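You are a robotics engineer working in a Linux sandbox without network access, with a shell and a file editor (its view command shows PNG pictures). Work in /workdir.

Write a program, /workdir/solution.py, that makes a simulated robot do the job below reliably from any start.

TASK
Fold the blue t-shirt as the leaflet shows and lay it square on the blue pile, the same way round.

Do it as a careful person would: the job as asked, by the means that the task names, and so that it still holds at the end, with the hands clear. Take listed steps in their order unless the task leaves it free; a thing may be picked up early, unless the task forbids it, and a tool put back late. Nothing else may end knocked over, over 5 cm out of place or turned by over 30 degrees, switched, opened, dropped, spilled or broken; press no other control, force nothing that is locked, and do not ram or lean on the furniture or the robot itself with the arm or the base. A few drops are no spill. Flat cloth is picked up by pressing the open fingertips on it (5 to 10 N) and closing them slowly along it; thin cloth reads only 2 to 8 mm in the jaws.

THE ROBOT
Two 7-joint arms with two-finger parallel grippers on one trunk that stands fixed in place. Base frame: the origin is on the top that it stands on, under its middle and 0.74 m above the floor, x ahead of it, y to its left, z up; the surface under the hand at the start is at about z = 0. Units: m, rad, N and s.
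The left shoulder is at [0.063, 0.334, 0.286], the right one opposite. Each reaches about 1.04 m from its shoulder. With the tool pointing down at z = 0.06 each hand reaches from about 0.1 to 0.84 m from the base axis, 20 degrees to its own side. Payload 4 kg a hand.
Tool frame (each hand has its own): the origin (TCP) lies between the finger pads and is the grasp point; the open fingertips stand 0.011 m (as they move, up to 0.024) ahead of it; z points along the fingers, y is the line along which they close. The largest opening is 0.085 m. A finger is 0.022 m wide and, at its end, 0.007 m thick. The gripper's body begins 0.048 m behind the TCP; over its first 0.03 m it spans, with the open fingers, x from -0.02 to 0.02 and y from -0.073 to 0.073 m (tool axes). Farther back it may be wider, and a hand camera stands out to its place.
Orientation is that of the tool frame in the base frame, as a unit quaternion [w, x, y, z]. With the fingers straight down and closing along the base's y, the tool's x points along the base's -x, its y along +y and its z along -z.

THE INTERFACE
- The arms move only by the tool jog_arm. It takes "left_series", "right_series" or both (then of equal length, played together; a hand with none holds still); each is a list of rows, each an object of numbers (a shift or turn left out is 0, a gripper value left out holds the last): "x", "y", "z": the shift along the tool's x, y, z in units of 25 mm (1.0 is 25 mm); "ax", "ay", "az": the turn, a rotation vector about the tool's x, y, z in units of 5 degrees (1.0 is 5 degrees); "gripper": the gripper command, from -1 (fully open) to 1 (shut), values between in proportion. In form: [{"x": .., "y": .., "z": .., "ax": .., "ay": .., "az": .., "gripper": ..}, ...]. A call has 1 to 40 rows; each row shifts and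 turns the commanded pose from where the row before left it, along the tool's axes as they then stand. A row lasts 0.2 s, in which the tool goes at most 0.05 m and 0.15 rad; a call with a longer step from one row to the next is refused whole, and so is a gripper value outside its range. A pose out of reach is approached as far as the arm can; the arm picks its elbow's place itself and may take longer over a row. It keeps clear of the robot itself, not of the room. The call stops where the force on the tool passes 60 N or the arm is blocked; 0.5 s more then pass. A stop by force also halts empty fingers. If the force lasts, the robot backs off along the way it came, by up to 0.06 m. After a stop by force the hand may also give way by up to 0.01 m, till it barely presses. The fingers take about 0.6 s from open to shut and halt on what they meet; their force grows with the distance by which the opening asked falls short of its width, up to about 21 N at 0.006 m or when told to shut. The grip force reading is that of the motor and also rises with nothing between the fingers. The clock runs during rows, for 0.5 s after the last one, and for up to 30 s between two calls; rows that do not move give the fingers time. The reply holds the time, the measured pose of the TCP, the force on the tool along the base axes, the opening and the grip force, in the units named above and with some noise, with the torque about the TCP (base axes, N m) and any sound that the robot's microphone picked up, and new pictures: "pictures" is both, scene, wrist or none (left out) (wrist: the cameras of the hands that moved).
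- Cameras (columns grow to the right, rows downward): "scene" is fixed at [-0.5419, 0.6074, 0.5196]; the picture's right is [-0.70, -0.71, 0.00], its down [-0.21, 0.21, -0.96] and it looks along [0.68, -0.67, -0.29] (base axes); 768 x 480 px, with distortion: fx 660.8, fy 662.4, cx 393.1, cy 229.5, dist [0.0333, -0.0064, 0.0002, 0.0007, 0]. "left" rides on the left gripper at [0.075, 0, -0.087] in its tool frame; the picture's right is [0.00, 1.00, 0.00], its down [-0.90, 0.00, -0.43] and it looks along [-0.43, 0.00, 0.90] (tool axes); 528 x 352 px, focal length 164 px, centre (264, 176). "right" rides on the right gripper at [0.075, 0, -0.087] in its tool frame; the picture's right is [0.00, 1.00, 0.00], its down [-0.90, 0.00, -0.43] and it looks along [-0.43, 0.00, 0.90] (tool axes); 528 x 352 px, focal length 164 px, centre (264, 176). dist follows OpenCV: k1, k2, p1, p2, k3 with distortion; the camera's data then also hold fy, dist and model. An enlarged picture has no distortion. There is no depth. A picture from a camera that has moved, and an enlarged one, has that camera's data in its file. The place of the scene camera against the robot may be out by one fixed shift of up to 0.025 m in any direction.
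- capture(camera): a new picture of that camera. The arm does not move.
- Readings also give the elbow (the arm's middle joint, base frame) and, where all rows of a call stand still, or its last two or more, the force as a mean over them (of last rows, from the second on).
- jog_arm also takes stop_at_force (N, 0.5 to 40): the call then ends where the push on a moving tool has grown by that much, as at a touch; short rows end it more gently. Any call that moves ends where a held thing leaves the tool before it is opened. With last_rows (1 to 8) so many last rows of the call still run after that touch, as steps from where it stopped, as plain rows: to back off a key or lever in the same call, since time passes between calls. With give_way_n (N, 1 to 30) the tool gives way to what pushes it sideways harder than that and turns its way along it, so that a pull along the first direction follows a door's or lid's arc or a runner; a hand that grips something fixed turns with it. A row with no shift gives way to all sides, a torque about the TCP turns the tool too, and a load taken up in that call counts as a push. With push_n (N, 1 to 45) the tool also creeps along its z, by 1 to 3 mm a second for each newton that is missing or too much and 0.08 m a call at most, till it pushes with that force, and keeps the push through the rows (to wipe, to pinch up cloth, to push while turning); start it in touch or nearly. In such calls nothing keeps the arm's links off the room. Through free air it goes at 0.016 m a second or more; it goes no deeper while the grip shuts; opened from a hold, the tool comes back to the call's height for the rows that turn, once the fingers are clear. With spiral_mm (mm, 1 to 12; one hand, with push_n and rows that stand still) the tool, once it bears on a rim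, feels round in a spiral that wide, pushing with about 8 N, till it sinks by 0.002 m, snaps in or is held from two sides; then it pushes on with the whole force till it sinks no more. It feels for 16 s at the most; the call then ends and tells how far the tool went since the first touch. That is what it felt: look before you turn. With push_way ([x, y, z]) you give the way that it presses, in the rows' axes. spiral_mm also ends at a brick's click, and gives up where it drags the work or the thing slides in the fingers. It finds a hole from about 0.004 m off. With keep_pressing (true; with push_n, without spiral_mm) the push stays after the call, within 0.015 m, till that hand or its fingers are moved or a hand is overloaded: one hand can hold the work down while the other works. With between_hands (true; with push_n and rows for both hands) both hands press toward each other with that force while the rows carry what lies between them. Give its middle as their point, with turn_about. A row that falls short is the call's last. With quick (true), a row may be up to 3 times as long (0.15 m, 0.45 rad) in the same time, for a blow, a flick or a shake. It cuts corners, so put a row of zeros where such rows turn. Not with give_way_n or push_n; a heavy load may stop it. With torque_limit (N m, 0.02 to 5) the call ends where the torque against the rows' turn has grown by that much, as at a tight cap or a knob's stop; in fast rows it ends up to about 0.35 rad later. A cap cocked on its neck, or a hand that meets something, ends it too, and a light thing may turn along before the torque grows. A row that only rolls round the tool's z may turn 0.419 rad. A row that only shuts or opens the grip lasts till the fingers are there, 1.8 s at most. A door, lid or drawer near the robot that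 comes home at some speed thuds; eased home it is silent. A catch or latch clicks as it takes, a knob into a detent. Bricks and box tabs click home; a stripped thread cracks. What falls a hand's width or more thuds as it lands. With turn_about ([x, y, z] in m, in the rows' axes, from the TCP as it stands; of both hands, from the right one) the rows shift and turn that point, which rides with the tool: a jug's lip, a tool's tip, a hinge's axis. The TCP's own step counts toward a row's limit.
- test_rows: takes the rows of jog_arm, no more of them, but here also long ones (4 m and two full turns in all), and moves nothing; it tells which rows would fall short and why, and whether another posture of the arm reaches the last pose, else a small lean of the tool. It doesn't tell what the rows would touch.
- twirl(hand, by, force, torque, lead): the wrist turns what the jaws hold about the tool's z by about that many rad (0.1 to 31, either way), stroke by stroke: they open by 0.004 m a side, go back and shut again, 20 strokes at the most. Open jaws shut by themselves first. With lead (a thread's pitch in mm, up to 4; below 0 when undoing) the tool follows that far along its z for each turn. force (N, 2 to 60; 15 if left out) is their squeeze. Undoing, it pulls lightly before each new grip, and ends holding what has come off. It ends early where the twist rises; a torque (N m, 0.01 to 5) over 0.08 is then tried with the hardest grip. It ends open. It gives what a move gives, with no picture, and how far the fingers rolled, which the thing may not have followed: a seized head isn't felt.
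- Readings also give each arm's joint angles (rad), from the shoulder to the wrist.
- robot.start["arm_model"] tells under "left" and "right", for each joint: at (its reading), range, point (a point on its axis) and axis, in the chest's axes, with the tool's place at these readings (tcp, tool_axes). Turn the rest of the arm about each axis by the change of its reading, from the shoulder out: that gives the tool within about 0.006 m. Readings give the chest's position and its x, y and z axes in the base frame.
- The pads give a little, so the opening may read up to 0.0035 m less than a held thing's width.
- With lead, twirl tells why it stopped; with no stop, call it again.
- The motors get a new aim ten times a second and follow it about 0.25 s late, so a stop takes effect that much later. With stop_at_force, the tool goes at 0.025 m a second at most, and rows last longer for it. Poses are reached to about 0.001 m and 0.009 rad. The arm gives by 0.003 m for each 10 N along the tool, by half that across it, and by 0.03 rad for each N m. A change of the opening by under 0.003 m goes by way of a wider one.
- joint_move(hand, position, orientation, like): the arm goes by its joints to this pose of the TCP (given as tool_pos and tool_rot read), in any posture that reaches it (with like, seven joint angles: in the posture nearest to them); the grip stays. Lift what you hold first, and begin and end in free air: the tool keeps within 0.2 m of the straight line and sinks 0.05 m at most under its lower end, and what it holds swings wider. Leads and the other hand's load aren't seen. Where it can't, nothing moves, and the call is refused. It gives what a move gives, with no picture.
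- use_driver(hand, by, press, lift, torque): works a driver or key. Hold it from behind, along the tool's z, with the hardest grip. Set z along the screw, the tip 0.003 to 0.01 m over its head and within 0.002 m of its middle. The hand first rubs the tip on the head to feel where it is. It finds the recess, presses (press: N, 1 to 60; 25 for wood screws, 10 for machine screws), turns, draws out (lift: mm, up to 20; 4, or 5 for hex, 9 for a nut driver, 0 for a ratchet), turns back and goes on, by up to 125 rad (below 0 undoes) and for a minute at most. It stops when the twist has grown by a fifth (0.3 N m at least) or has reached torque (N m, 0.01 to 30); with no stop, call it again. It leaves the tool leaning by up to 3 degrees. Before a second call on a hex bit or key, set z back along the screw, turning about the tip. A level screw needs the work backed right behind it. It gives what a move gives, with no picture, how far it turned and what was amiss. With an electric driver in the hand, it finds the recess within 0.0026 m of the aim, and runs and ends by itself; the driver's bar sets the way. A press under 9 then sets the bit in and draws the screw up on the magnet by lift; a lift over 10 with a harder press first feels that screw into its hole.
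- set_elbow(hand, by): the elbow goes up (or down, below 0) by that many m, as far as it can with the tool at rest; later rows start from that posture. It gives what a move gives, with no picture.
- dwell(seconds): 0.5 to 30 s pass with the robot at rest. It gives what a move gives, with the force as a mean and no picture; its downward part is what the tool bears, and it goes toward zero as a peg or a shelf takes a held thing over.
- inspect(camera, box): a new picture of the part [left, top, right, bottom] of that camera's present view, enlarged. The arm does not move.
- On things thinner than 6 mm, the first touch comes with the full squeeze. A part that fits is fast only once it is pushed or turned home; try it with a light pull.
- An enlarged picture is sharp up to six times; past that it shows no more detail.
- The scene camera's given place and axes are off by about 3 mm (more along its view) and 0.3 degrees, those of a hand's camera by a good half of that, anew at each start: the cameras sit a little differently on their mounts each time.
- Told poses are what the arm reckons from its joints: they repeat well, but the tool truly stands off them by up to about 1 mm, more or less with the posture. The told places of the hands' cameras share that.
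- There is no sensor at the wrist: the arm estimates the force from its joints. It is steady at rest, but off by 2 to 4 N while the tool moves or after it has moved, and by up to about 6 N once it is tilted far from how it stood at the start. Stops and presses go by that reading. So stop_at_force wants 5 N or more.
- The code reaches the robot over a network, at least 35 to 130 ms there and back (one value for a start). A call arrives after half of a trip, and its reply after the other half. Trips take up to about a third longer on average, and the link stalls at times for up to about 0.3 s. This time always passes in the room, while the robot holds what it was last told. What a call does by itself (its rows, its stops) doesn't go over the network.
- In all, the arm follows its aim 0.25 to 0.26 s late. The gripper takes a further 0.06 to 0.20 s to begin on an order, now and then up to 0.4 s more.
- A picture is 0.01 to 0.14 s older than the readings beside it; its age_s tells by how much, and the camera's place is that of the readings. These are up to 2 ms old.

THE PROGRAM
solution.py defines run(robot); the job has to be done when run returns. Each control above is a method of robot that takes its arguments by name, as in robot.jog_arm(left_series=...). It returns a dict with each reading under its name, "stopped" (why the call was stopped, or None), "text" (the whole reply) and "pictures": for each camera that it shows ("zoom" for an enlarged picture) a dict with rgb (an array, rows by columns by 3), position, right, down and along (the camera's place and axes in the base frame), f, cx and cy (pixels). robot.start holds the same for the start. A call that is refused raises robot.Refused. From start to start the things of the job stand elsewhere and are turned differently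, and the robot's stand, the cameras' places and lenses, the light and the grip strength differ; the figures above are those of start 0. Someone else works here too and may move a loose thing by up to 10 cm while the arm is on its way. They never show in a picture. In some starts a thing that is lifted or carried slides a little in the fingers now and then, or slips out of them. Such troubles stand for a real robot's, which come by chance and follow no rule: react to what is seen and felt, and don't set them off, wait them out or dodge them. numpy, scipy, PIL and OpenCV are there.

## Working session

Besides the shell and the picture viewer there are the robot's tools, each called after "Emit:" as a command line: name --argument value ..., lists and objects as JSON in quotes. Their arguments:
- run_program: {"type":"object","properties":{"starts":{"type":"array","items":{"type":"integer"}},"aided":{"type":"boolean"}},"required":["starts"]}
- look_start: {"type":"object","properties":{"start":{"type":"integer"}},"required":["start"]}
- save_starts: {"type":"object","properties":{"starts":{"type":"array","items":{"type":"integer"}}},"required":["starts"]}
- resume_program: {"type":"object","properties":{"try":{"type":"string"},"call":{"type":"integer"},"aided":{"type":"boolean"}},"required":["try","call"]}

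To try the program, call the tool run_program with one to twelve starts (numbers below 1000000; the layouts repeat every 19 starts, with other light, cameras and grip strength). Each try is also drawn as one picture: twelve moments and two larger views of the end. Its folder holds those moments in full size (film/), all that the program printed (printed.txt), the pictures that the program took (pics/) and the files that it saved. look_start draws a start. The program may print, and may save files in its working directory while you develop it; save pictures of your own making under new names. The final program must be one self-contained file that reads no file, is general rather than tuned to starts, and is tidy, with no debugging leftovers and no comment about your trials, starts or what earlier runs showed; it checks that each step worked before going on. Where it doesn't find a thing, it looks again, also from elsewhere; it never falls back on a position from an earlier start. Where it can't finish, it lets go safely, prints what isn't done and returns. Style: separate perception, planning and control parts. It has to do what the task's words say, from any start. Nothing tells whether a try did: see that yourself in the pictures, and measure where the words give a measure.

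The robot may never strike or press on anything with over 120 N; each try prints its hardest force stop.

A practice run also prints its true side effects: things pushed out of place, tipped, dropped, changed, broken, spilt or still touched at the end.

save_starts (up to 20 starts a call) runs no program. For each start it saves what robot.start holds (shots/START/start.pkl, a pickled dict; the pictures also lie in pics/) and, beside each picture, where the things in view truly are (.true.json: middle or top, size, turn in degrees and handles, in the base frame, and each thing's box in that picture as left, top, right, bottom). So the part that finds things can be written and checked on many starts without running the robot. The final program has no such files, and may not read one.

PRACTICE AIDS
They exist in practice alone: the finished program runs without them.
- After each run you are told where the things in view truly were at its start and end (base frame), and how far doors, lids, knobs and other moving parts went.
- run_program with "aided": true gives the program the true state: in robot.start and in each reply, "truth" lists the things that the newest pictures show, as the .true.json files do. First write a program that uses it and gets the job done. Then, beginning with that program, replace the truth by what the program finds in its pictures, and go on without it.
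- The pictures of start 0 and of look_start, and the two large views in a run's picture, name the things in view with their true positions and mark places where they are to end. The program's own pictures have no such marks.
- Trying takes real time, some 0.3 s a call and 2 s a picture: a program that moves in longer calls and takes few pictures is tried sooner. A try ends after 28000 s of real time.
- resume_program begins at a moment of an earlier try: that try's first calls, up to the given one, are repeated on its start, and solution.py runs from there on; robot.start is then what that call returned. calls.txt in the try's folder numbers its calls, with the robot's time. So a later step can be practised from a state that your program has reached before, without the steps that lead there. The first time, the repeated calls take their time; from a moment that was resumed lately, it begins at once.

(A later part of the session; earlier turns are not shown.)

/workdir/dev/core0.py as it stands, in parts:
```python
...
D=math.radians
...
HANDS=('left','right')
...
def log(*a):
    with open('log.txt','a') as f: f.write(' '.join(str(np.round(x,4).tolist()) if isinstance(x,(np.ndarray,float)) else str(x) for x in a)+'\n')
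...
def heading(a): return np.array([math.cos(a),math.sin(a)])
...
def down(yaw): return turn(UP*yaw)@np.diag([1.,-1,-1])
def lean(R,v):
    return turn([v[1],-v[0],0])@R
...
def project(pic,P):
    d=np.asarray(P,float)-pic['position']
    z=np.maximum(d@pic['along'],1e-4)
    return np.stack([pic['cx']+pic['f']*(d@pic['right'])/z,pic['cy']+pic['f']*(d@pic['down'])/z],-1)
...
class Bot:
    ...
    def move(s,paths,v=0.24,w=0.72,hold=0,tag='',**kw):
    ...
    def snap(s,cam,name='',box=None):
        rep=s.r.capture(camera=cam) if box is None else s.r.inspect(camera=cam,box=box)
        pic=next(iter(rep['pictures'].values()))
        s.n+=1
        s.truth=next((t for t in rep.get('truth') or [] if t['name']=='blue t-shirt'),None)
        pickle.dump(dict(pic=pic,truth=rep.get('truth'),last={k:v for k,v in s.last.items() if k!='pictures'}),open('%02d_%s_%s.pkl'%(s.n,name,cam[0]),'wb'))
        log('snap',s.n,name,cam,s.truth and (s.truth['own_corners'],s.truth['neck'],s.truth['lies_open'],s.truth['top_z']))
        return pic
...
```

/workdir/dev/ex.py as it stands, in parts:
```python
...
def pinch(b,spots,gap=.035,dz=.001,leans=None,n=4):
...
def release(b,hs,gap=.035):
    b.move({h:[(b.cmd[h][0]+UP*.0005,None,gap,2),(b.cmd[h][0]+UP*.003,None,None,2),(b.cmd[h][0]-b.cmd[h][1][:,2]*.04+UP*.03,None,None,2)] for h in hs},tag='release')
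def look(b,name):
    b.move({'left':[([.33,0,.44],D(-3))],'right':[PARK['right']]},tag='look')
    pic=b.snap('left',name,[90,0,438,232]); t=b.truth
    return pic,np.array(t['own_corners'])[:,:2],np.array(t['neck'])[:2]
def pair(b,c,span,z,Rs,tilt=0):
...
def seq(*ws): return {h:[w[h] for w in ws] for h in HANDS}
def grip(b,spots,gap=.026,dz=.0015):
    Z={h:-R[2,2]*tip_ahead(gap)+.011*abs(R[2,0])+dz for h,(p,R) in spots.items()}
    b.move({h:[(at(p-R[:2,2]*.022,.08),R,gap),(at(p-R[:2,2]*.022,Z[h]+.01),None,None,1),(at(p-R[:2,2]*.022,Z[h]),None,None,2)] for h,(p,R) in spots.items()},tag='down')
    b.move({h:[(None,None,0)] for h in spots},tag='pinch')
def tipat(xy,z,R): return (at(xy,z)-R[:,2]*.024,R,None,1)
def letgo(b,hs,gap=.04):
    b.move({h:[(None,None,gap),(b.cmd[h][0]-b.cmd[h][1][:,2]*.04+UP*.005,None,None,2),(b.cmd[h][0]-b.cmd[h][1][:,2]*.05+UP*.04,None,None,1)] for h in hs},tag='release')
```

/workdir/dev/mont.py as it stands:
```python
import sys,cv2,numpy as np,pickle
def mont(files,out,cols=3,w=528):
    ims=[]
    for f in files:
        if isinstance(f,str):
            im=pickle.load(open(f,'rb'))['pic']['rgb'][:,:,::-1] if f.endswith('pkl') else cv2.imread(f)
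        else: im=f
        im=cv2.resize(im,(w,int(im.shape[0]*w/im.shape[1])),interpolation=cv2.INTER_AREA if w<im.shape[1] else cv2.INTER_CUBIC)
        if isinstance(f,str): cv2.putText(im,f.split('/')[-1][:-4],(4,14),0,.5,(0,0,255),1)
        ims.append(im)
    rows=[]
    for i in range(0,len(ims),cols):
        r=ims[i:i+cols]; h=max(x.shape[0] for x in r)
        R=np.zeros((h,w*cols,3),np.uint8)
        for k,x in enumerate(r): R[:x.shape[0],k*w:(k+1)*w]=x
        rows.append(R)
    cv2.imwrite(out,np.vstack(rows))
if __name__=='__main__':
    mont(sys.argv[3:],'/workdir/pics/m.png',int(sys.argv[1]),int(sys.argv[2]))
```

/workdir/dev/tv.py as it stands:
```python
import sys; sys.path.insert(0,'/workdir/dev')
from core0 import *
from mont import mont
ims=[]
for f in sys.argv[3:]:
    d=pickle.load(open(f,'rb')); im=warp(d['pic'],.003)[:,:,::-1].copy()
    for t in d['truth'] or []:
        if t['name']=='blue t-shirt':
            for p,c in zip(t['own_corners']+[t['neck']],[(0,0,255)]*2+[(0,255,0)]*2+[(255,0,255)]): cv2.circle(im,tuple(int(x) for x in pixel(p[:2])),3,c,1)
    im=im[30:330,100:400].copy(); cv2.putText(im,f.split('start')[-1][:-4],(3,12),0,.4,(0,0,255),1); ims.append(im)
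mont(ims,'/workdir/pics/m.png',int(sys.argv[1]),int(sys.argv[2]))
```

```bash
cd /workdir; r=runs/013_start30; cat $r/log.txt | cut -c1-220; python dev/mont.py 4 480 $r/*.pkl; cp pics/m.png pics/m1.png; python dev/tv.py 2 700 $r/*hem*.pkl $r/*turned*.pkl; tail -1 $r/calls.txt
```

```text
 t=115.1 real=3 l p[0.2509, 0.0809, 0.2495] e[0.9, 0.9, -0.5] F[2.0, -1.0, 1.3] g49.7 r p[0.2496, -0.1199, 0.2506] e[-0.4, 0.1, 0.6] F[0.4, -1.0, 0.8] g50.4
down t=117.4 real=9 l p[0.1597, 0.0509, 0.0271] e[1.7, 0.9, 0.5] F[3.5, 0.9, 6.1] g30.4 r p[0.1739, -0.0988, 0.0276] e[-0.1, -0.8, 1.0] F[-2.2, -1.6, 1.4] g30.4
pinch t=118.7 real=16 l p[0.1606, 0.05, 0.028] e[2.6, 0.0, 1.4] F[5.7, 0.7, 6.7] g3.1 r p[0.1741, -0.0987, 0.028] e[0.1, -0.7, 1.4] F[-1.8, -0.5, 1.7] g3.1
lift t=121.2 real=28 l p[0.1805, 0.0631, 0.2688] e[0.5, 1.1, -0.2] F[1.6, 0.1, -2.3] g3.1 r p[0.1795, -0.09, 0.2699] e[-0.5, 0.0, 0.9] F[-1.5, -0.1, 0.2] g2.9
snap 1 held scene ([[0.17, 0.045, 0.264], [0.179, -0.101, 0.247], [0.32, -0.044, 0.027], [0.335, 0.02, 0.024]], [0.43, -0.024, 0.002], 0.36, 0.265)
hem t=124.5 real=45 l p[0.4074, 0.0622, 0.0467] e[2.3, 0.2, -0.2] F[1.2, 1.2, 1.1] g3.1 r p[0.4053, -0.0901, 0.0475] e[0.2, -0.1, 0.6] F[-0.9, -1.8, 0.8] g2.9
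release t=127.0 real=56 l p[0.4278, 0.0626, 0.1325] e[1.5, 0.6, 0.3] F[2.5, -1.5, -0.5] g40.0 r p[0.4259, -0.0898, 0.1321] e[-0.4, 0.2, -0.1] F[0.0, -1.2, 2.1] g40.0
look t=130.2 real=58 l p[0.3301, 0.0, 0.4404] e[0.1, 0.0, 0.4] F[1.2, -0.4, 0.0] g40.0 r p[0.2994, -0.3002, 0.4203] e[-0.6, -0.2, 0.3] F[-1.4, -0.6, -0.5] g40.0
snap 2 hem left ([[0.434, 0.038, 0.02], [0.393, -0.105, 0.038], [0.313, -0.041, 0.024], [0.333, 0.022, 0.023]], [0.43, -0.023, 0.002], 0.27, 0.059)
 t=133.6 real=62 l p[0.3505, 0.0797, 0.2011] e[0.5, -0.3, 1.1] F[4.1, 0.2, -0.4] g40.3 r p[0.3497, -0.1204, 0.2009] e[-0.3, -0.4, 0.9] F[-3.7, -2.0, -0.8] g40.0
down t=135.3 real=69 l p[0.4095, 0.0679, 0.0278] e[1.5, -0.1, 4.9] F[1.3, 1.2, 6.6] g57.2 r p[0.3989, -0.0961, 0.0264] e[0.9, -0.1, 3.5] F[-2.4, 0.2, 7.7] g56.7
pinch t=138.6 real=96 l p[0.411, 0.0667, 0.0316] e[3.0, -1.3, 8.7] F[-0.1, -1.6, 13.4] g6.5 r p[0.3994, -0.0952, 0.0296] e[1.4, 0.8, 6.7] F[-2.7, -0.6, 14.2] g6.5
snap 3 pinched left ([[0.417, 0.04, 0.03], [0.401, -0.105, 0.022], [0.332, -0.043, 0.024], [0.354, 0.02, 0.022]], [0.429, -0.025, 0.015], 0.24, 0.058)
snap 4 pinched right ([[0.417, 0.04, 0.03], [0.401, -0.105, 0.022], [0.332, -0.043, 0.024], [0.354, 0.02, 0.022]], [0.429, -0.025, 0.015], 0.24, 0.058)
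lift t=142.1 real=124 l p[0.4501, 0.0684, 0.2756] e[0.1, 0.4, 1.6] F[2.1, -1.4, 0.7] g4.4 r p[0.4498, -0.096, 0.2748] e[-0.2, 0.0, 0.8] F[-0.9, -1.3, -0.6] g6.0
snap 5 held scene ([[0.456, 0.041, 0.273], [0.452, -0.106, 0.268], [0.427, -0.048, 0.164], [0.434, 0.012, 0.184]], [0.47, -0.026, 0.248], 0.11, 0.291)
lay t=146.1 real=150 l p[0.2739, 0.069, 0.0421] e[0.9, 1.0, 1.3] F[1.4, 1.4, 0.0] g4.4 r p[0.2732, -0.0964, 0.042] e[0.2, -0.4, 1.2] F[-1.7, 0.1, 1.5] g5.7
snap 6 laid scene ([[0.281, 0.043, 0.045], [0.278, -0.106, 0.037], [0.37, -0.042, 0.006], [0.35, 0.012, 0.014]], [0.296, -0.025, 0.038], 0.23, 0.056)
release t=148.2 real=163 l p[0.2485, 0.0688, 0.1252] e[0.5, 0.8, 1.1] F[1.3, -1.0, -1.5] g40.3 r p[0.248, -0.0965, 0.125] e[0.0, -0.5, 0.9] F[-1.9, 0.8, -0.8] g39.5
look t=151.8 real=168 l p[0.3296, 0.0006, 0.4406] e[-0.4, 0.6, 0.6] F[0.4, 0.7, -1.1] g40.3 r p[0.3003, -0.3001, 0.4208] e[0.3, -0.1, 0.8] F[-2.7, -0.4, -0.7] g39.5
snap 7 turned left ([[0.239, 0.047, 0.024], [0.235, -0.104, 0.006], [0.37, -0.042, 0.007], [0.351, 0.012, 0.014]], [0.286, -0.024, 0.033], 0.26, 0.065)
79 151.9 s inspect
```

View /workdir/pics/m1.png

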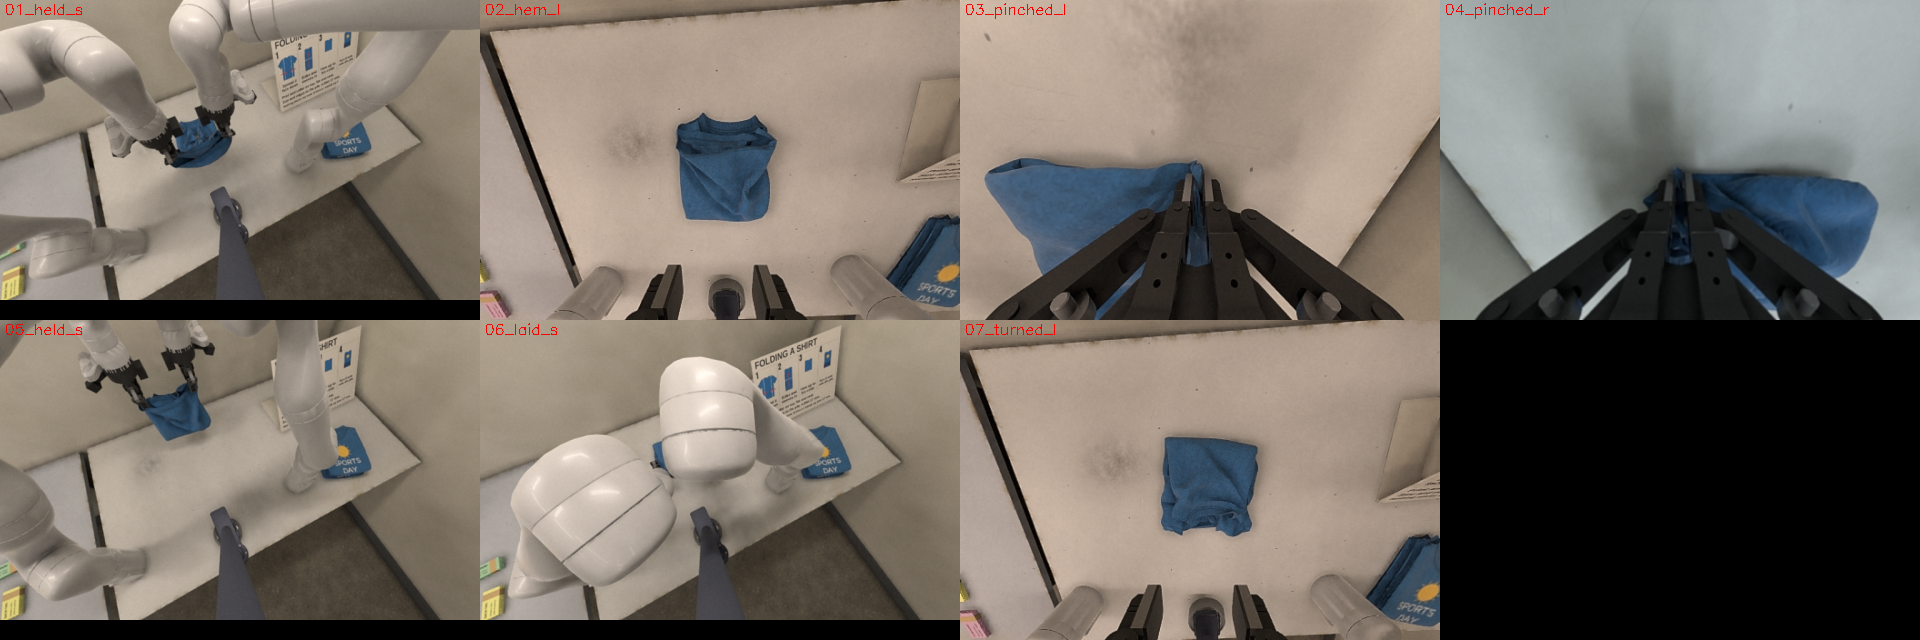

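View /workdir/pics/m.png

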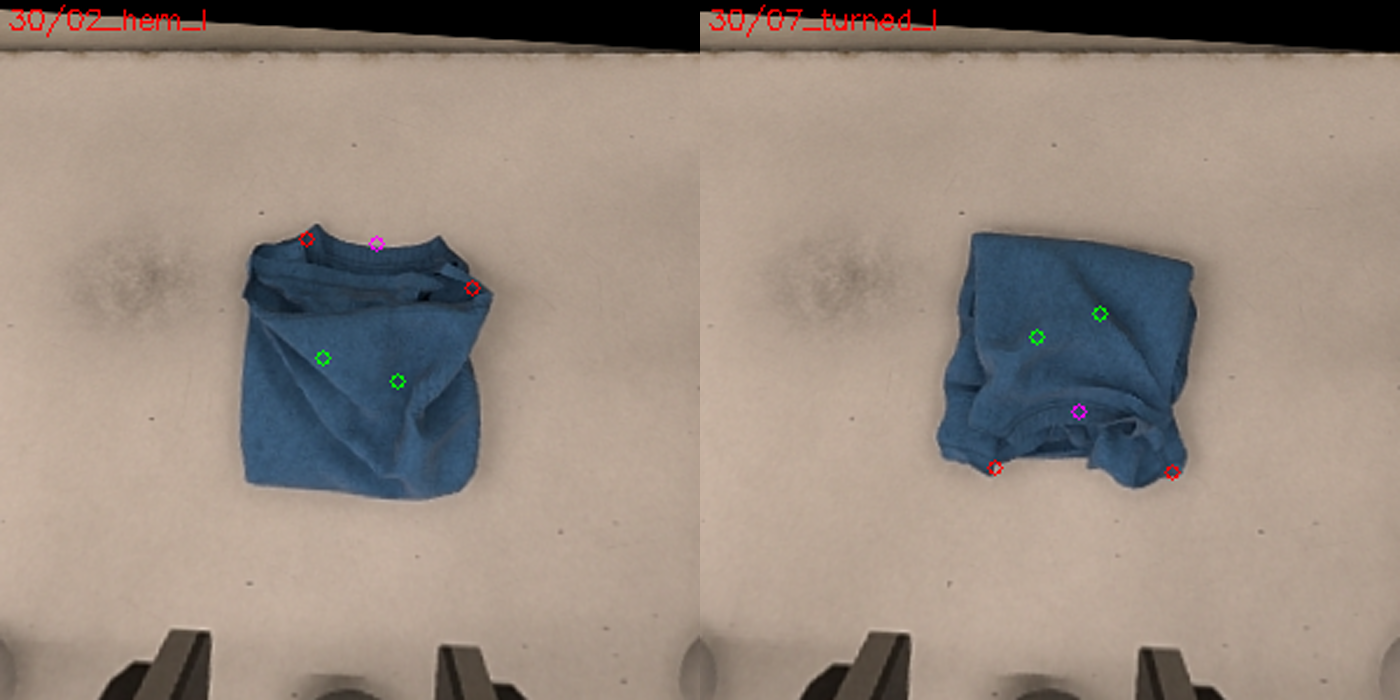

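```bash
cd /workdir
cat > dev/show.sh <<'E'
#!/bin/bash
# usage: show.sh topdown-glob [cols width]
cd /workdir; r=$(ls -d runs/* | tail -1); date; echo $r; grep -v -e '^look' -e '^ t=' -e '^release' $r/log.txt | sed 's/real=[0-9]* //' | cut -c1-200; tail -1 $r/calls.txt
python dev/mont.py 4 400 $r/*.pkl; cp pics/m.png pics/m1.png; python dev/tv.py ${2:-3} ${3:-600} $r/*$1*.pkl
E
chmod +x dev/show.sh
cat > dev/e9.py <<'E'
def run(robot):
    b=Bot(robot)
    L=np.array([.485,.108]); R=np.array([.457,-.127])
    pinch(b,{'left':(L,D(20)),'right':(R,D(-35))},.035,.0015)
    sp=np.linalg.norm(L-R)+.012; Rs={'left':down(D(-65)),'right':down(D(65))}
    b.move(seq(pair(b,(.42,0),sp,.2,Rs),pair(b,(.47,0),sp,.14,Rs),pair(b,(.51,0),sp,.11,Rs),pair(b,(.515,0),sp-.03,.07,Rs),pair(b,(.515,0),sp-.07,.033,Rs)),tag='up2',v=.15)
    b.snap('scene','in')
    b.move(seq(pair(b,(.515,0),sp,.03,Rs)),tag='out',v=.1)
    release(b,HANDS)
    pic,oc,neck=look(b,'top')
E
cat dev/core0.py dev/ex.py dev/e9.py > solution.py
```

```text
(no output)
```

Emit:
resume_program --try "007_start30" --call 28 --aided true

```text
start 30: the program ran to its end; ended at 79 s after 8 calls; force stops 0; side effects: none; picture: runs/014_start30/film.png
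truly, at the start (base frame, m): blue t-shirt middle [0.193, -0.165, 0.026], its own corners (two of the hem, then the upper outer ends) [[0.21, -0.173, 0.001], [0.183, -0.112, 0.001], [0.165, -0.074, 0.005], [0.251, -0.245, 0.001]], the middle of its top edge [0.206, -0.05, 0.001], 24% lying open; leaflet middle [0.387, -0.605, 0.133], turned -89.0 degrees
truly, at the end (base frame, m): blue t-shirt middle [0.381, -0.007, 0.006], its own corners (two of the hem, then the upper outer ends) [[0.156, 0.125, 0.011], [0.165, -0.162, 0.005], [0.477, -0.172, 0.007], [0.462, 0.176, 0.005]], the middle of its top edge [0.572, 0.005, 0.002], 84% lying open
```

```bash
/workdir/dev/show.sh top 1 700
```

```text
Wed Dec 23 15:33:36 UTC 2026
runs/014_start30
down t=66.9 l p[0.4858, 0.1063, 0.0254] e[0.8, -1.7, 0.8] F[2.7, 1.6, 4.7] g35.1 r p[0.4553, -0.1261, 0.0251] e[-1.7, 0.9, 0.5] F[-2.5, 0.1, 5.7] g35.6
pinch t=68.9 l p[0.4863, 0.1059, 0.0264] e[1.3, -2.1, 1.3] F[0.7, 0.8, 2.9] g2.3 r p[0.4553, -0.1262, 0.0264] e[-1.7, 0.8, 1.3] F[-2.0, -0.9, 6.1] g3.6
up2 t=72.7 l p[0.5162, 0.0903, 0.0326] e[1.2, 1.0, -0.4] F[2.4, 3.5, 1.8] g2.3 r p[0.5135, -0.091, 0.0318] e[-1.5, -1.7, -1.2] F[-1.6, -5.7, 1.9] g3.6
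snap 1 in scene ([[0.158, 0.126, 0.011], [0.165, -0.162, 0.004], [0.483, -0.159, 0.005], [0.475, 0.165, 0.006]], [0.578, -0.008, 0.002], 0.8, 0.034)
out t=73.7 l p[0.5155, 0.1229, 0.0303] e[0.5, -1.4, 0.3] F[1.5, -1.7, -0.3] g2.3 r p[0.5129, -0.1235, 0.0299] e[-2.1, 0.8, -0.1] F[-1.2, -0.1, 1.6] g3.6
snap 2 top left ([[0.156, 0.125, 0.011], [0.165, -0.162, 0.005], [0.477, -0.172, 0.007], [0.462, 0.176, 0.005]], [0.572, 0.005, 0.002], 0.84, 0.035)
36 79.3 s inspect
```

View /workdir/pics/m.png

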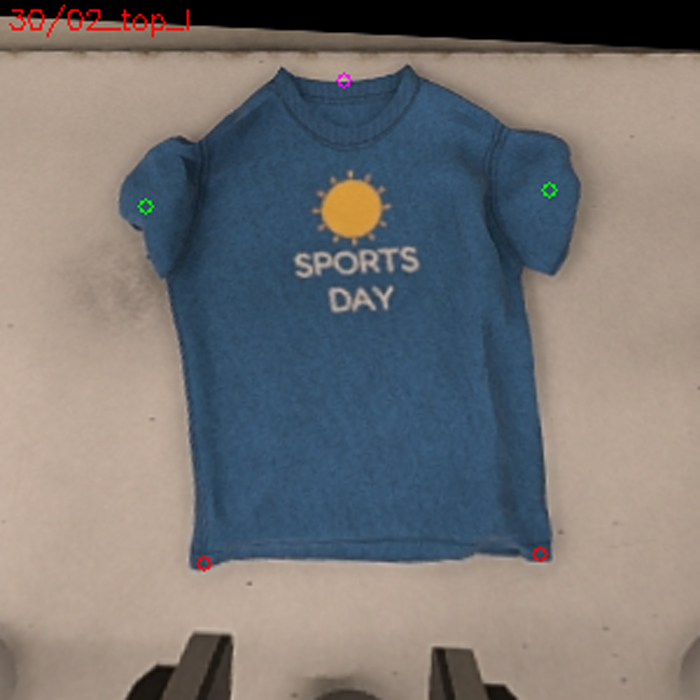

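```bash
cd /workdir; cat > dev/e9.py <<'E'
def run(robot):
    b=Bot(robot)
    def zoom(h,P,r):
        pic=b.snap(h,'w'); uv=project(pic,P); s=pic['f']*r/((P-pic['position'])@pic['along'])
        b.snap(h,'zoom',[int(max(0,uv[0]-1.5*s)),int(max(0,uv[1]-s)),int(min(528,uv[0]+1.5*s)),int(min(352,uv[1]+s))])
    b.move({'left':[([.42,.3,.12],lean(down(D(-90)),[0,-D(30)]))],'right':[([.4,-.28,.12],lean(down(D(90)),[0,D(30)]))]})
    b.move({'left':[([.44,.3,.05],None)],'right':[([.42,-.28,.05],None)]})
    zoom('left',np.array([.46,.18,.01]),.05); zoom('right',np.array([.47,-.18,.01]),.05)
    b.move({'left':[([.42,.2,.15],None),([.42,0,.08],D(0))],'right':[([.35,-.25,.15],None),([.2,-.15,.15],D(60))]})
    zoom('left',np.array([.55,0,.0]),.05)
    b.move({'right':[([.13,-.17,.06],lean(down(D(70)),[0,-D(25)]))]})
    zoom('right',np.array([.165,-.08,.0]),.06)
E
cat dev/core0.py dev/ex.py dev/e9.py > solution.py
```

```text
(no output)
```

Emit:
resume_program --try "009_start30" --call 34 --aided true

```text
start 30: the program ran to its end; ended at 88 s after 12 calls; force stops 0; side effects: none; picture: runs/015_start30/film.png
truly, at the start (base frame, m): blue t-shirt middle [0.193, -0.165, 0.026], its own corners (two of the hem, then the upper outer ends) [[0.21, -0.173, 0.001], [0.183, -0.112, 0.001], [0.165, -0.074, 0.005], [0.251, -0.245, 0.001]], the middle of its top edge [0.206, -0.05, 0.001], 24% lying open; leaflet middle [0.387, -0.605, 0.133], turned -89.0 degrees
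truly, at the end (base frame, m): blue t-shirt middle [0.376, -0.011, 0.006], its own corners (two of the hem, then the upper outer ends) [[0.147, 0.12, 0.011], [0.165, -0.169, 0.005], [0.479, -0.173, 0.001], [0.461, 0.166, 0.008]], the middle of its top edge [0.567, -0.004, 0.002], 83% lying open; folded blue t-shirt middle [0.089, -0.549, 0.01], turned -110.0 degrees; folded blue t-shirt middle [0.086, -0.551, 0.052], turned -109.0 degrees; folded blue t-shirt middle [0.094, -0.558, 0.031], turned -108.0 degrees
```

```bash
cd /workdir; r=$(ls -d runs/* | tail -1); python dev/mont.py 3 660 $r/*zoom*.pkl $r/*_w_*.pkl runs/008_start30/04*.pkl
```

```text
(no output)
```

View /workdir/pics/m.png

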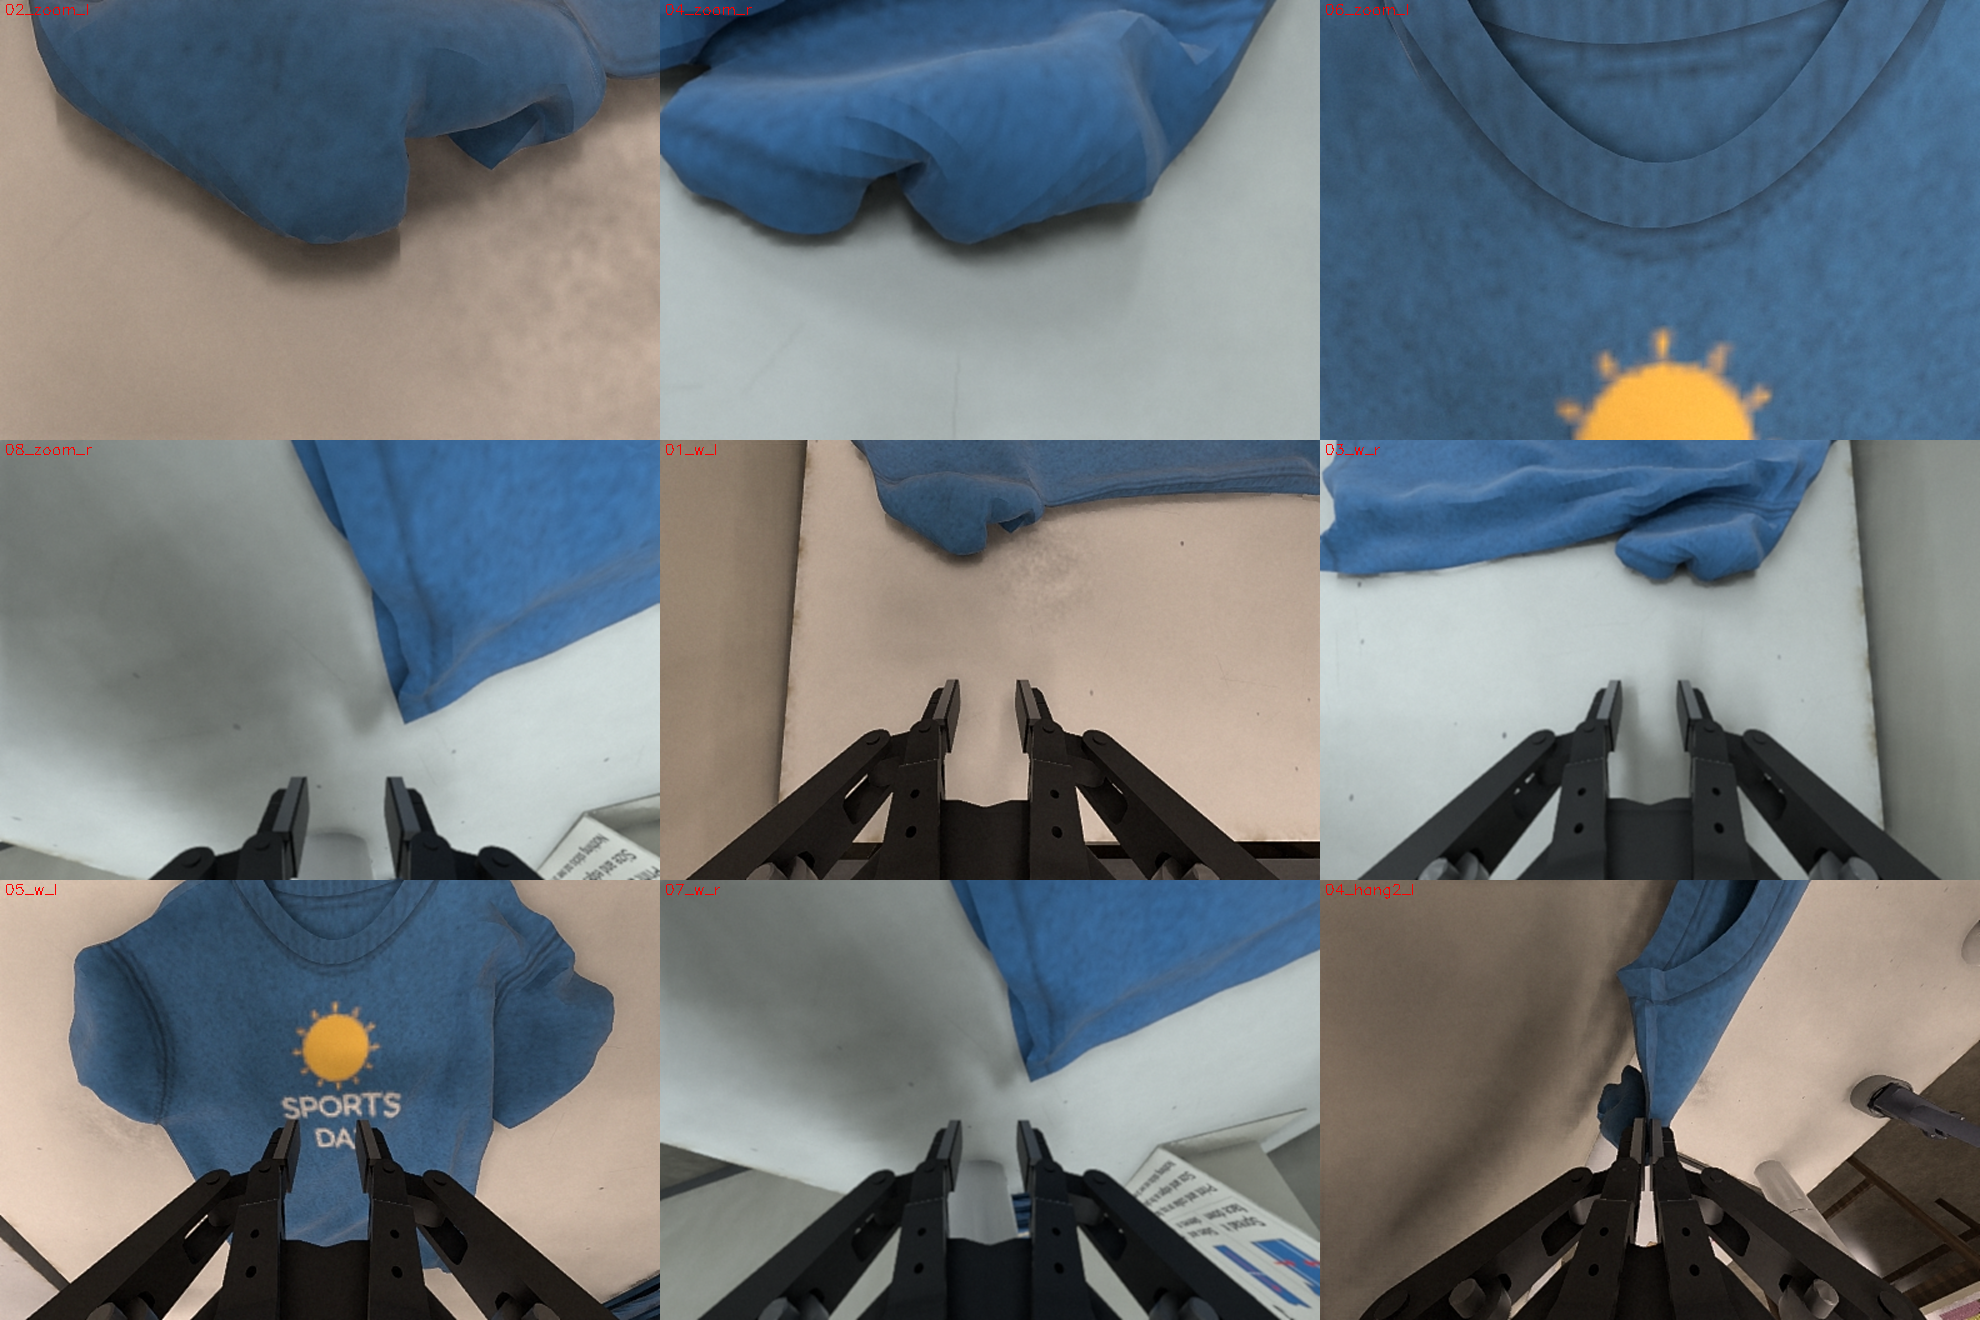

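```bash
cd /workdir; ls runs/002_start0/pics runs/003_start0/pics runs/004_start0/pics | grep -v json | head -60; ls pics
```

```text
runs/002_start0/pics:
000_left.png
000_right.png
000_scene.png
001_zoom.png
002_zoom.png
004_left.png
005_right.png
006_scene.png
007_zoom.png
008_zoom.png
009_zoom.png

runs/003_start0/pics:
000_left.png
000_right.png
000_scene.png
002_left.png
003_right.png
004_zoom.png
005_zoom.png
009_left.png
011_left.png
014_left.png
015_right.png
016_scene.png

runs/004_start0/pics:
000_left.png
000_right.png
000_scene.png
002_left.png
003_right.png
004_scene.png
009_right.png
010_scene.png
m.png
m1.png
sc0.png
sc1.png
sc2.png
sc3.png
```

```bash
cd /workdir; python dev/mont.py 3 660 runs/002_start0/pics/*zoom.png runs/003_start0/pics/*zoom.png
```

```text
(no output)
```

View /workdir/pics/m.png

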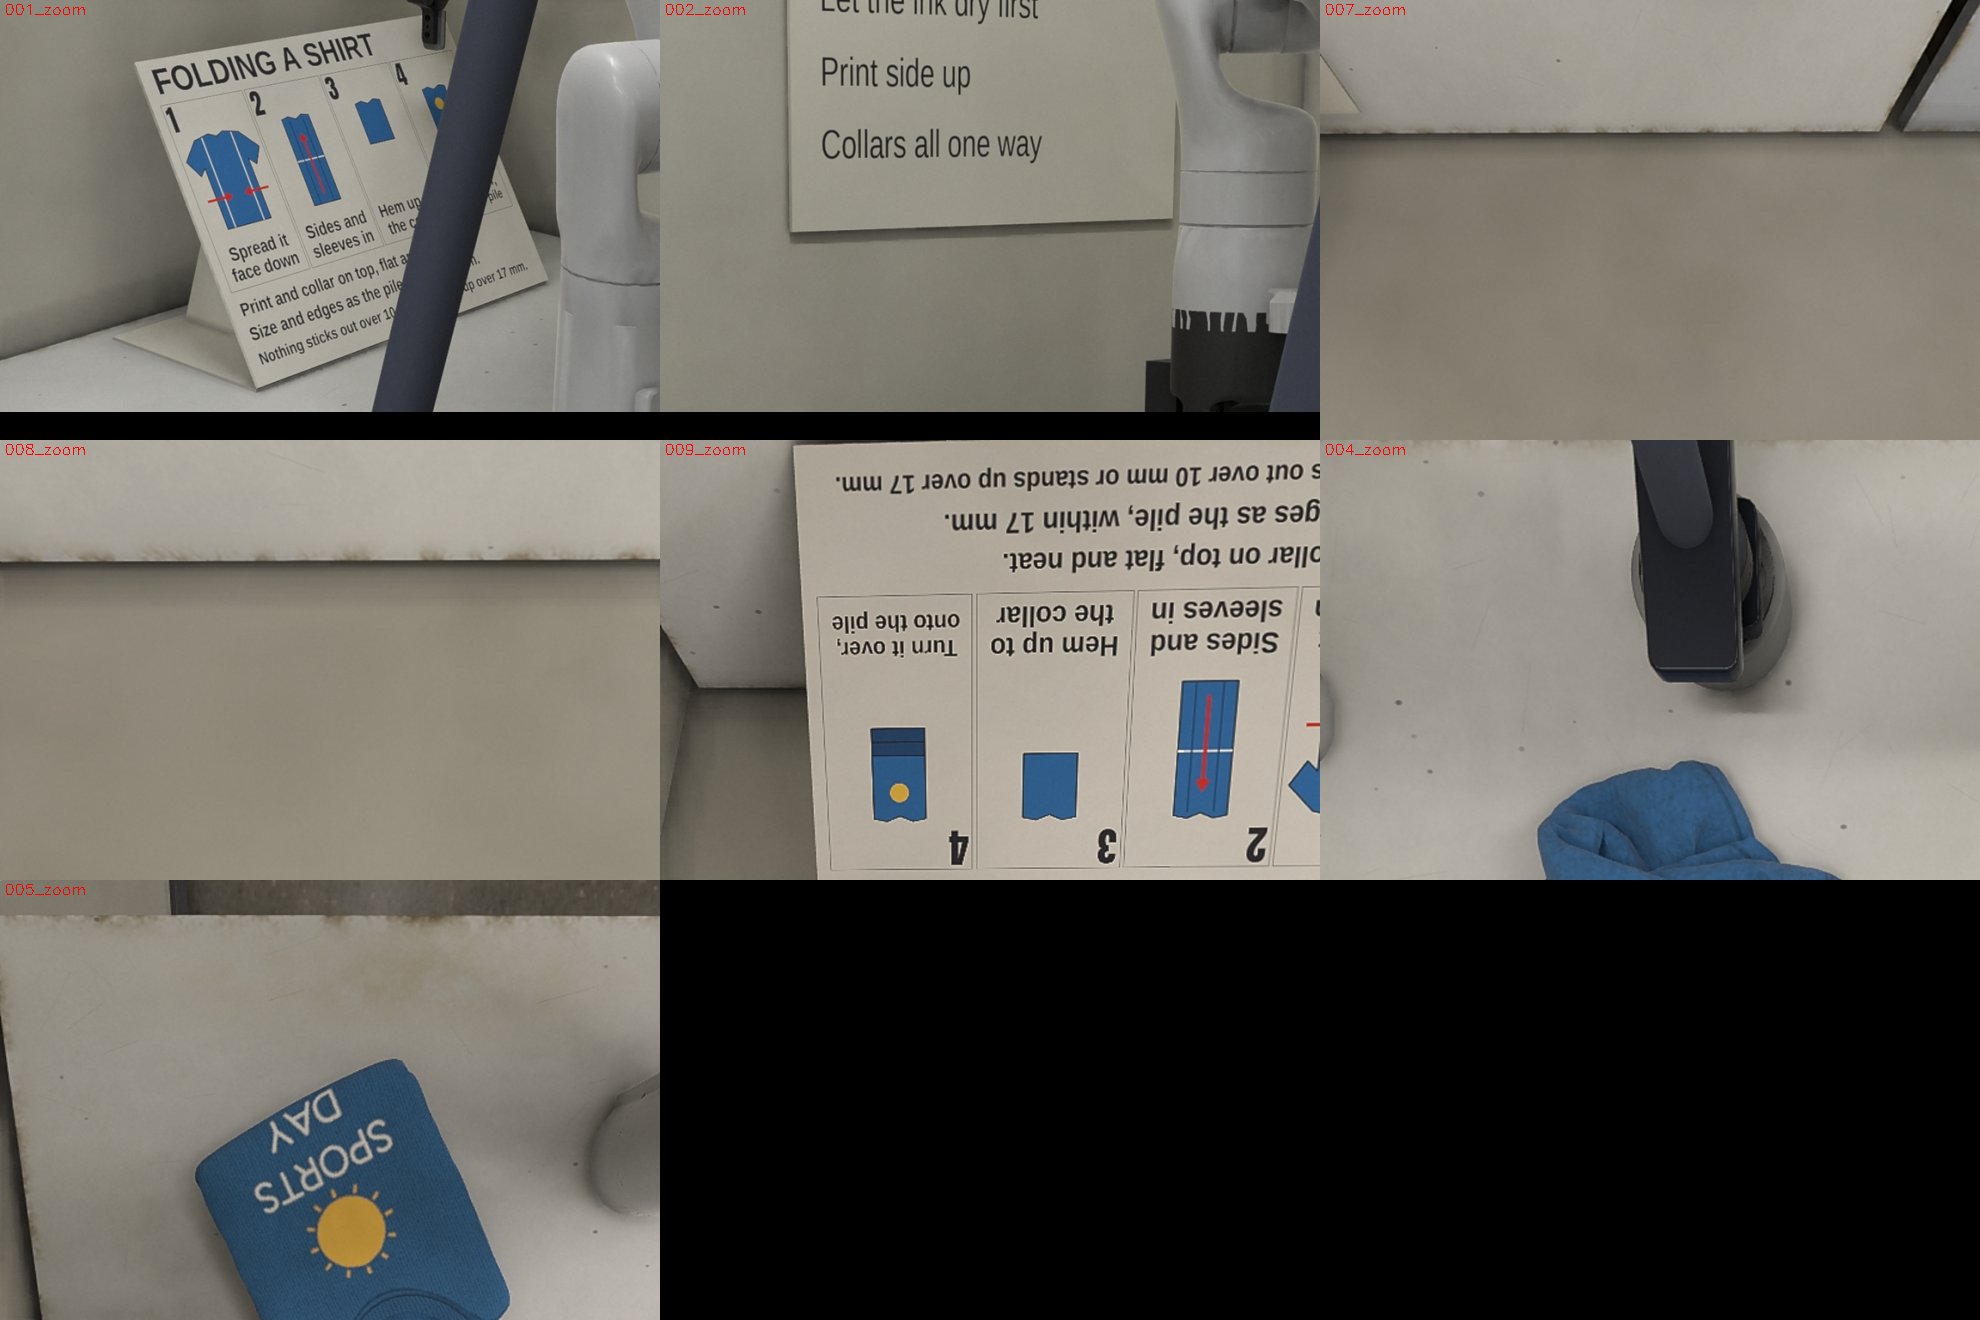

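```bash
cd /workdir; cat > dev/e9.py <<'E'
def run(robot):
    b=Bot(robot)
    # plough collar
    R=lean(down(D(0)),[-D(30),0])
    b.move({'left':[([.3,-.008,.1],R,.06),([.275,-.008,.029],R,None,2)]})
    b.move({'left':[([.135,-.008,.029],R)]},v=.1,tag='plough')
    b.move({'left':[([.17,-.008,.09],R),([.3,0,.2],R)]})
    pic,oc,neck=look(b,'top')
    P={'left':np.array([.234,.187]),'right':np.array([.22,-.203])}
    R={'left':lean(down(D(0)),[-D(16),0]),'right':lean(down(D(0)),[-D(18),0])}
    b.move({'left':[([.25,.187,.15],R['left'])],'right':[([.25,-.2,.15],R['right'])]})
    grip(b,{h:(P[h],R[h]) for h in HANDS},.03,.001)
    W=lambda s,z:{h:[tipat([.2,sg*s/2-.008],z,R[h])] for h,sg in(('left',1),('right',-1))}
    R={'left':lean(down(D(0)),[-D(25),0]),'right':lean(down(D(0)),[-D(25),0])}
    b.move(W(.39,.05),v=.1)
    for s in np.arange(.42,.54,.02):
        r=b.move(W(s,.05),tag='s%.2f'%s,v=.1)
        if r['right_wrist_force'][1]-r['left_wrist_force'][1]>7: break
    b.snap('scene','taut');b.snap('left','taut');b.snap('right','taut')
    b.move(W(s-.01,.008),v=.1); letgo(b,HANDS)
    look(b,'top')
E
cat dev/core0.py dev/ex.py dev/e9.py > solution.py
```

```text
(no output)
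```

Emit:
resume_program --try "008_start30" --call 39 --aided true

```text
start 30: the program ran to its end; ended at 104 s after 21 calls; force stops 0; side effects: none; picture: runs/016_start30/film.png
truly, at the start (base frame, m): blue t-shirt middle [0.193, -0.165, 0.026], its own corners (two of the hem, then the upper outer ends) [[0.21, -0.173, 0.001], [0.183, -0.112, 0.001], [0.165, -0.074, 0.005], [0.251, -0.245, 0.001]], the middle of its top edge [0.206, -0.05, 0.001], 24% lying open; leaflet middle [0.387, -0.605, 0.133], turned -89.0 degrees
truly, at the end (base frame, m): blue t-shirt middle [0.268, 0.026, 0.006], its own corners (two of the hem, then the upper outer ends) [[0.48, 0.168, 0.002], [0.454, -0.134, 0.002], [0.192, -0.216, 0.004], [0.189, 0.249, 0.02]], the middle of its top edge [0.107, 0.018, 0.002], 83% lying open
```

```bash
/workdir/dev/show.sh top 2 700
```

```text
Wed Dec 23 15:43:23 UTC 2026
runs/016_start30
plough t=84.6 l p[0.1353, -0.0065, 0.0292] e[0.3, 1.5, 0.2] F[2.8, 0.7, 1.1] g60.3 r p[0.2998, -0.2992, 0.4195] e[-0.1, 0.1, -0.3] F[-1.6, -1.1, 1.1] g35.6
snap 1 top left ([[0.485, 0.131, 0.002], [0.494, -0.156, 0.008], [0.219, -0.206, 0.004], [0.224, 0.188, 0.017]], [0.103, -0.004, 0.002], 0.86, 0.039)
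down t=92.3 l p[0.2413, 0.1885, 0.0281] e[1.2, 1.5, 1.4] F[3.0, -0.3, 1.6] g30.4 r p[0.2243, -0.204, 0.0274] e[-2.5, -1.0, 0.6] F[-0.5, -1.6, 6.2] g29.9
pinch t=93.5 l p[0.2414, 0.1883, 0.0286] e[1.3, 1.3, 1.9] F[1.7, -1.5, 1.3] g3.1 r p[0.2244, -0.2036, 0.0279] e[-2.4, -0.6, 1.1] F[-0.6, -1.0, 8.0] g2.9
s0.42 t=95.4 l p[0.2119, 0.2037, 0.0727] e[1.8, 1.7, 0.9] F[1.7, -2.2, 0.9] g3.1 r p[0.2082, -0.2189, 0.0715] e[-1.9, -0.9, -0.3] F[-0.9, -0.1, 1.5] g2.3
s0.44 t=96.2 l p[0.2116, 0.2132, 0.0727] e[1.5, 1.2, 0.9] F[1.0, -0.7, 0.7] g3.1 r p[0.2083, -0.2291, 0.0714] e[-1.8, -1.1, -0.4] F[-1.6, -0.7, -0.3] g2.3
s0.46 t=96.9 l p[0.2118, 0.223, 0.0736] e[1.7, 1.0, 1.8] F[1.0, 0.4, 0.0] g3.1 r p[0.2081, -0.2383, 0.0713] e[-2.0, -0.3, -0.5] F[-1.0, 0.0, 0.7] g2.9
s0.48 t=97.7 l p[0.2112, 0.2333, 0.0732] e[1.1, 1.3, 1.4] F[1.9, -3.1, -1.1] g3.1 r p[0.2074, -0.2484, 0.0712] e[-2.7, -0.4, -0.6] F[-0.6, 2.4, 0.1] g2.9
s0.50 t=98.5 l p[0.2115, 0.2419, 0.0733] e[1.4, -0.1, 1.5] F[1.8, -6.0, -1.0] g3.1 r p[0.2085, -0.2584, 0.072] e[-1.6, -0.4, 0.2] F[0.3, 4.3, 0.4] g2.9
snap 2 taut scene ([[0.466, 0.166, 0.002], [0.464, -0.132, 0.002], [0.198, -0.259, 0.057], [0.19, 0.242, 0.06]], [0.135, -0.006, 0.009], 0.79, 0.062)
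snap 3 taut left ([[0.466, 0.166, 0.002], [0.464, -0.132, 0.002], [0.198, -0.259, 0.057], [0.19, 0.242, 0.06]], [0.135, -0.006, 0.008], 0.78, 0.062)
snap 4 taut right ([[0.466, 0.166, 0.002], [0.464, -0.132, 0.002], [0.198, -0.259, 0.057], [0.19, 0.242, 0.06]], [0.135, -0.006, 0.008], 0.79, 0.062)
snap 5 top left ([[0.48, 0.168, 0.002], [0.454, -0.134, 0.002], [0.192, -0.216, 0.004], [0.189, 0.249, 0.02]], [0.107, 0.018, 0.002], 0.83, 0.031)
60 104.0 s inspect
```

View /workdir/pics/m.png

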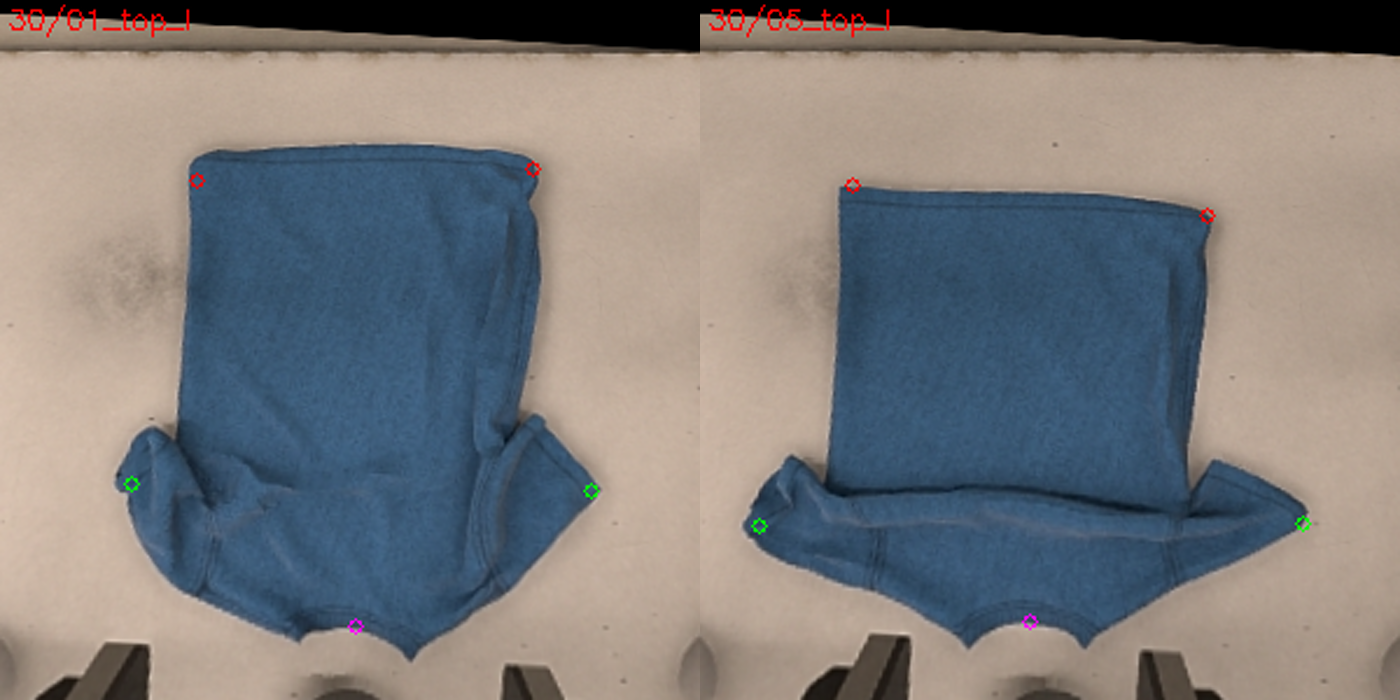

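```bash
cd /workdir
sed -n 39,46p runs/016_start30/calls.txt
cat >> dev/ex.py <<'E'
def zoom(b,h,P,r):
    pic=b.r.capture(camera=h)['pictures'][h]; P=np.array(P); uv=project(pic,P); s=pic['f']*r/((P-pic['position'])@pic['along'])
    b.snap(h,'zoom',[int(max(0,uv[0]-1.5*s)),int(max(0,uv[1]-s)),int(min(528,uv[0]+1.5*s)),int(min(352,uv[1]+s))])
E
cat > dev/e9.py <<'E'
def run(robot):
    b=Bot(robot)
    L=lean(down(D(-45)),heading(D(135))*D(12))
    b.move({'left':[([.17,.24,.1],lean(down(D(-45)),heading(D(135))*D(24)),.004)]}); zoom(b,'left',[.22,.17,.01],.06)
    R=lean(down(D(-50)),[0,D(20)])
    b.move({'left':[([.215,.115,.09],L,.0)],'right':[([.215,.0,.09],R,0)]})
    b.move({'left':[([.215,.115,.0275],L,None,3)],'right':[([.215,.0,.026],R,None,3)]},tag='pin')
    b.move({'left':[([.245,.24,.0275],L)]},v=.06,tag='wipe')
    b.move({'left':[([.245,.24,.1],L)],'right':[([.215,.0,.1],R)]})
    b.move({'left':[([.17,.24,.1],lean(down(D(-45)),heading(D(135))*D(24)),.004)]}); zoom(b,'left',[.22,.17,.01],.06)
    pic,oc,neck=look(b,'top')
E
cat dev/core0.py dev/ex.py dev/e9.py > solution.py
```

```text
39 80.1 s inspect
40 82.7 s jog_arm
41 84.6 s jog_arm
42 86.4 s jog_arm
43 88.3 s jog_arm
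44 88.4 s inspect
45 90.8 s jog_arm
46 92.3 s jog_arm
```

Emit:
resume_program --try "016_start30" --call 44 --aided true

```text
start 30: the program ran to its end; ended at 104 s after 12 calls; force stops 0; side effects: none; picture: runs/017_start30/film.png
truly, at the start (base frame, m): blue t-shirt middle [0.193, -0.165, 0.026], its own corners (two of the hem, then the upper outer ends) [[0.21, -0.173, 0.001], [0.183, -0.112, 0.001], [0.165, -0.074, 0.005], [0.251, -0.245, 0.001]], the middle of its top edge [0.206, -0.05, 0.001], 24% lying open; leaflet middle [0.387, -0.605, 0.133], turned -89.0 degrees
truly, at the end (base frame, m): blue t-shirt middle [0.291, 0.0, 0.005], its own corners (two of the hem, then the upper outer ends) [[0.487, 0.135, 0.002], [0.49, -0.156, 0.007], [0.216, -0.207, 0.003], [0.214, 0.21, 0.001]], the middle of its top edge [0.105, 0.007, 0.002], 88% lying open
```

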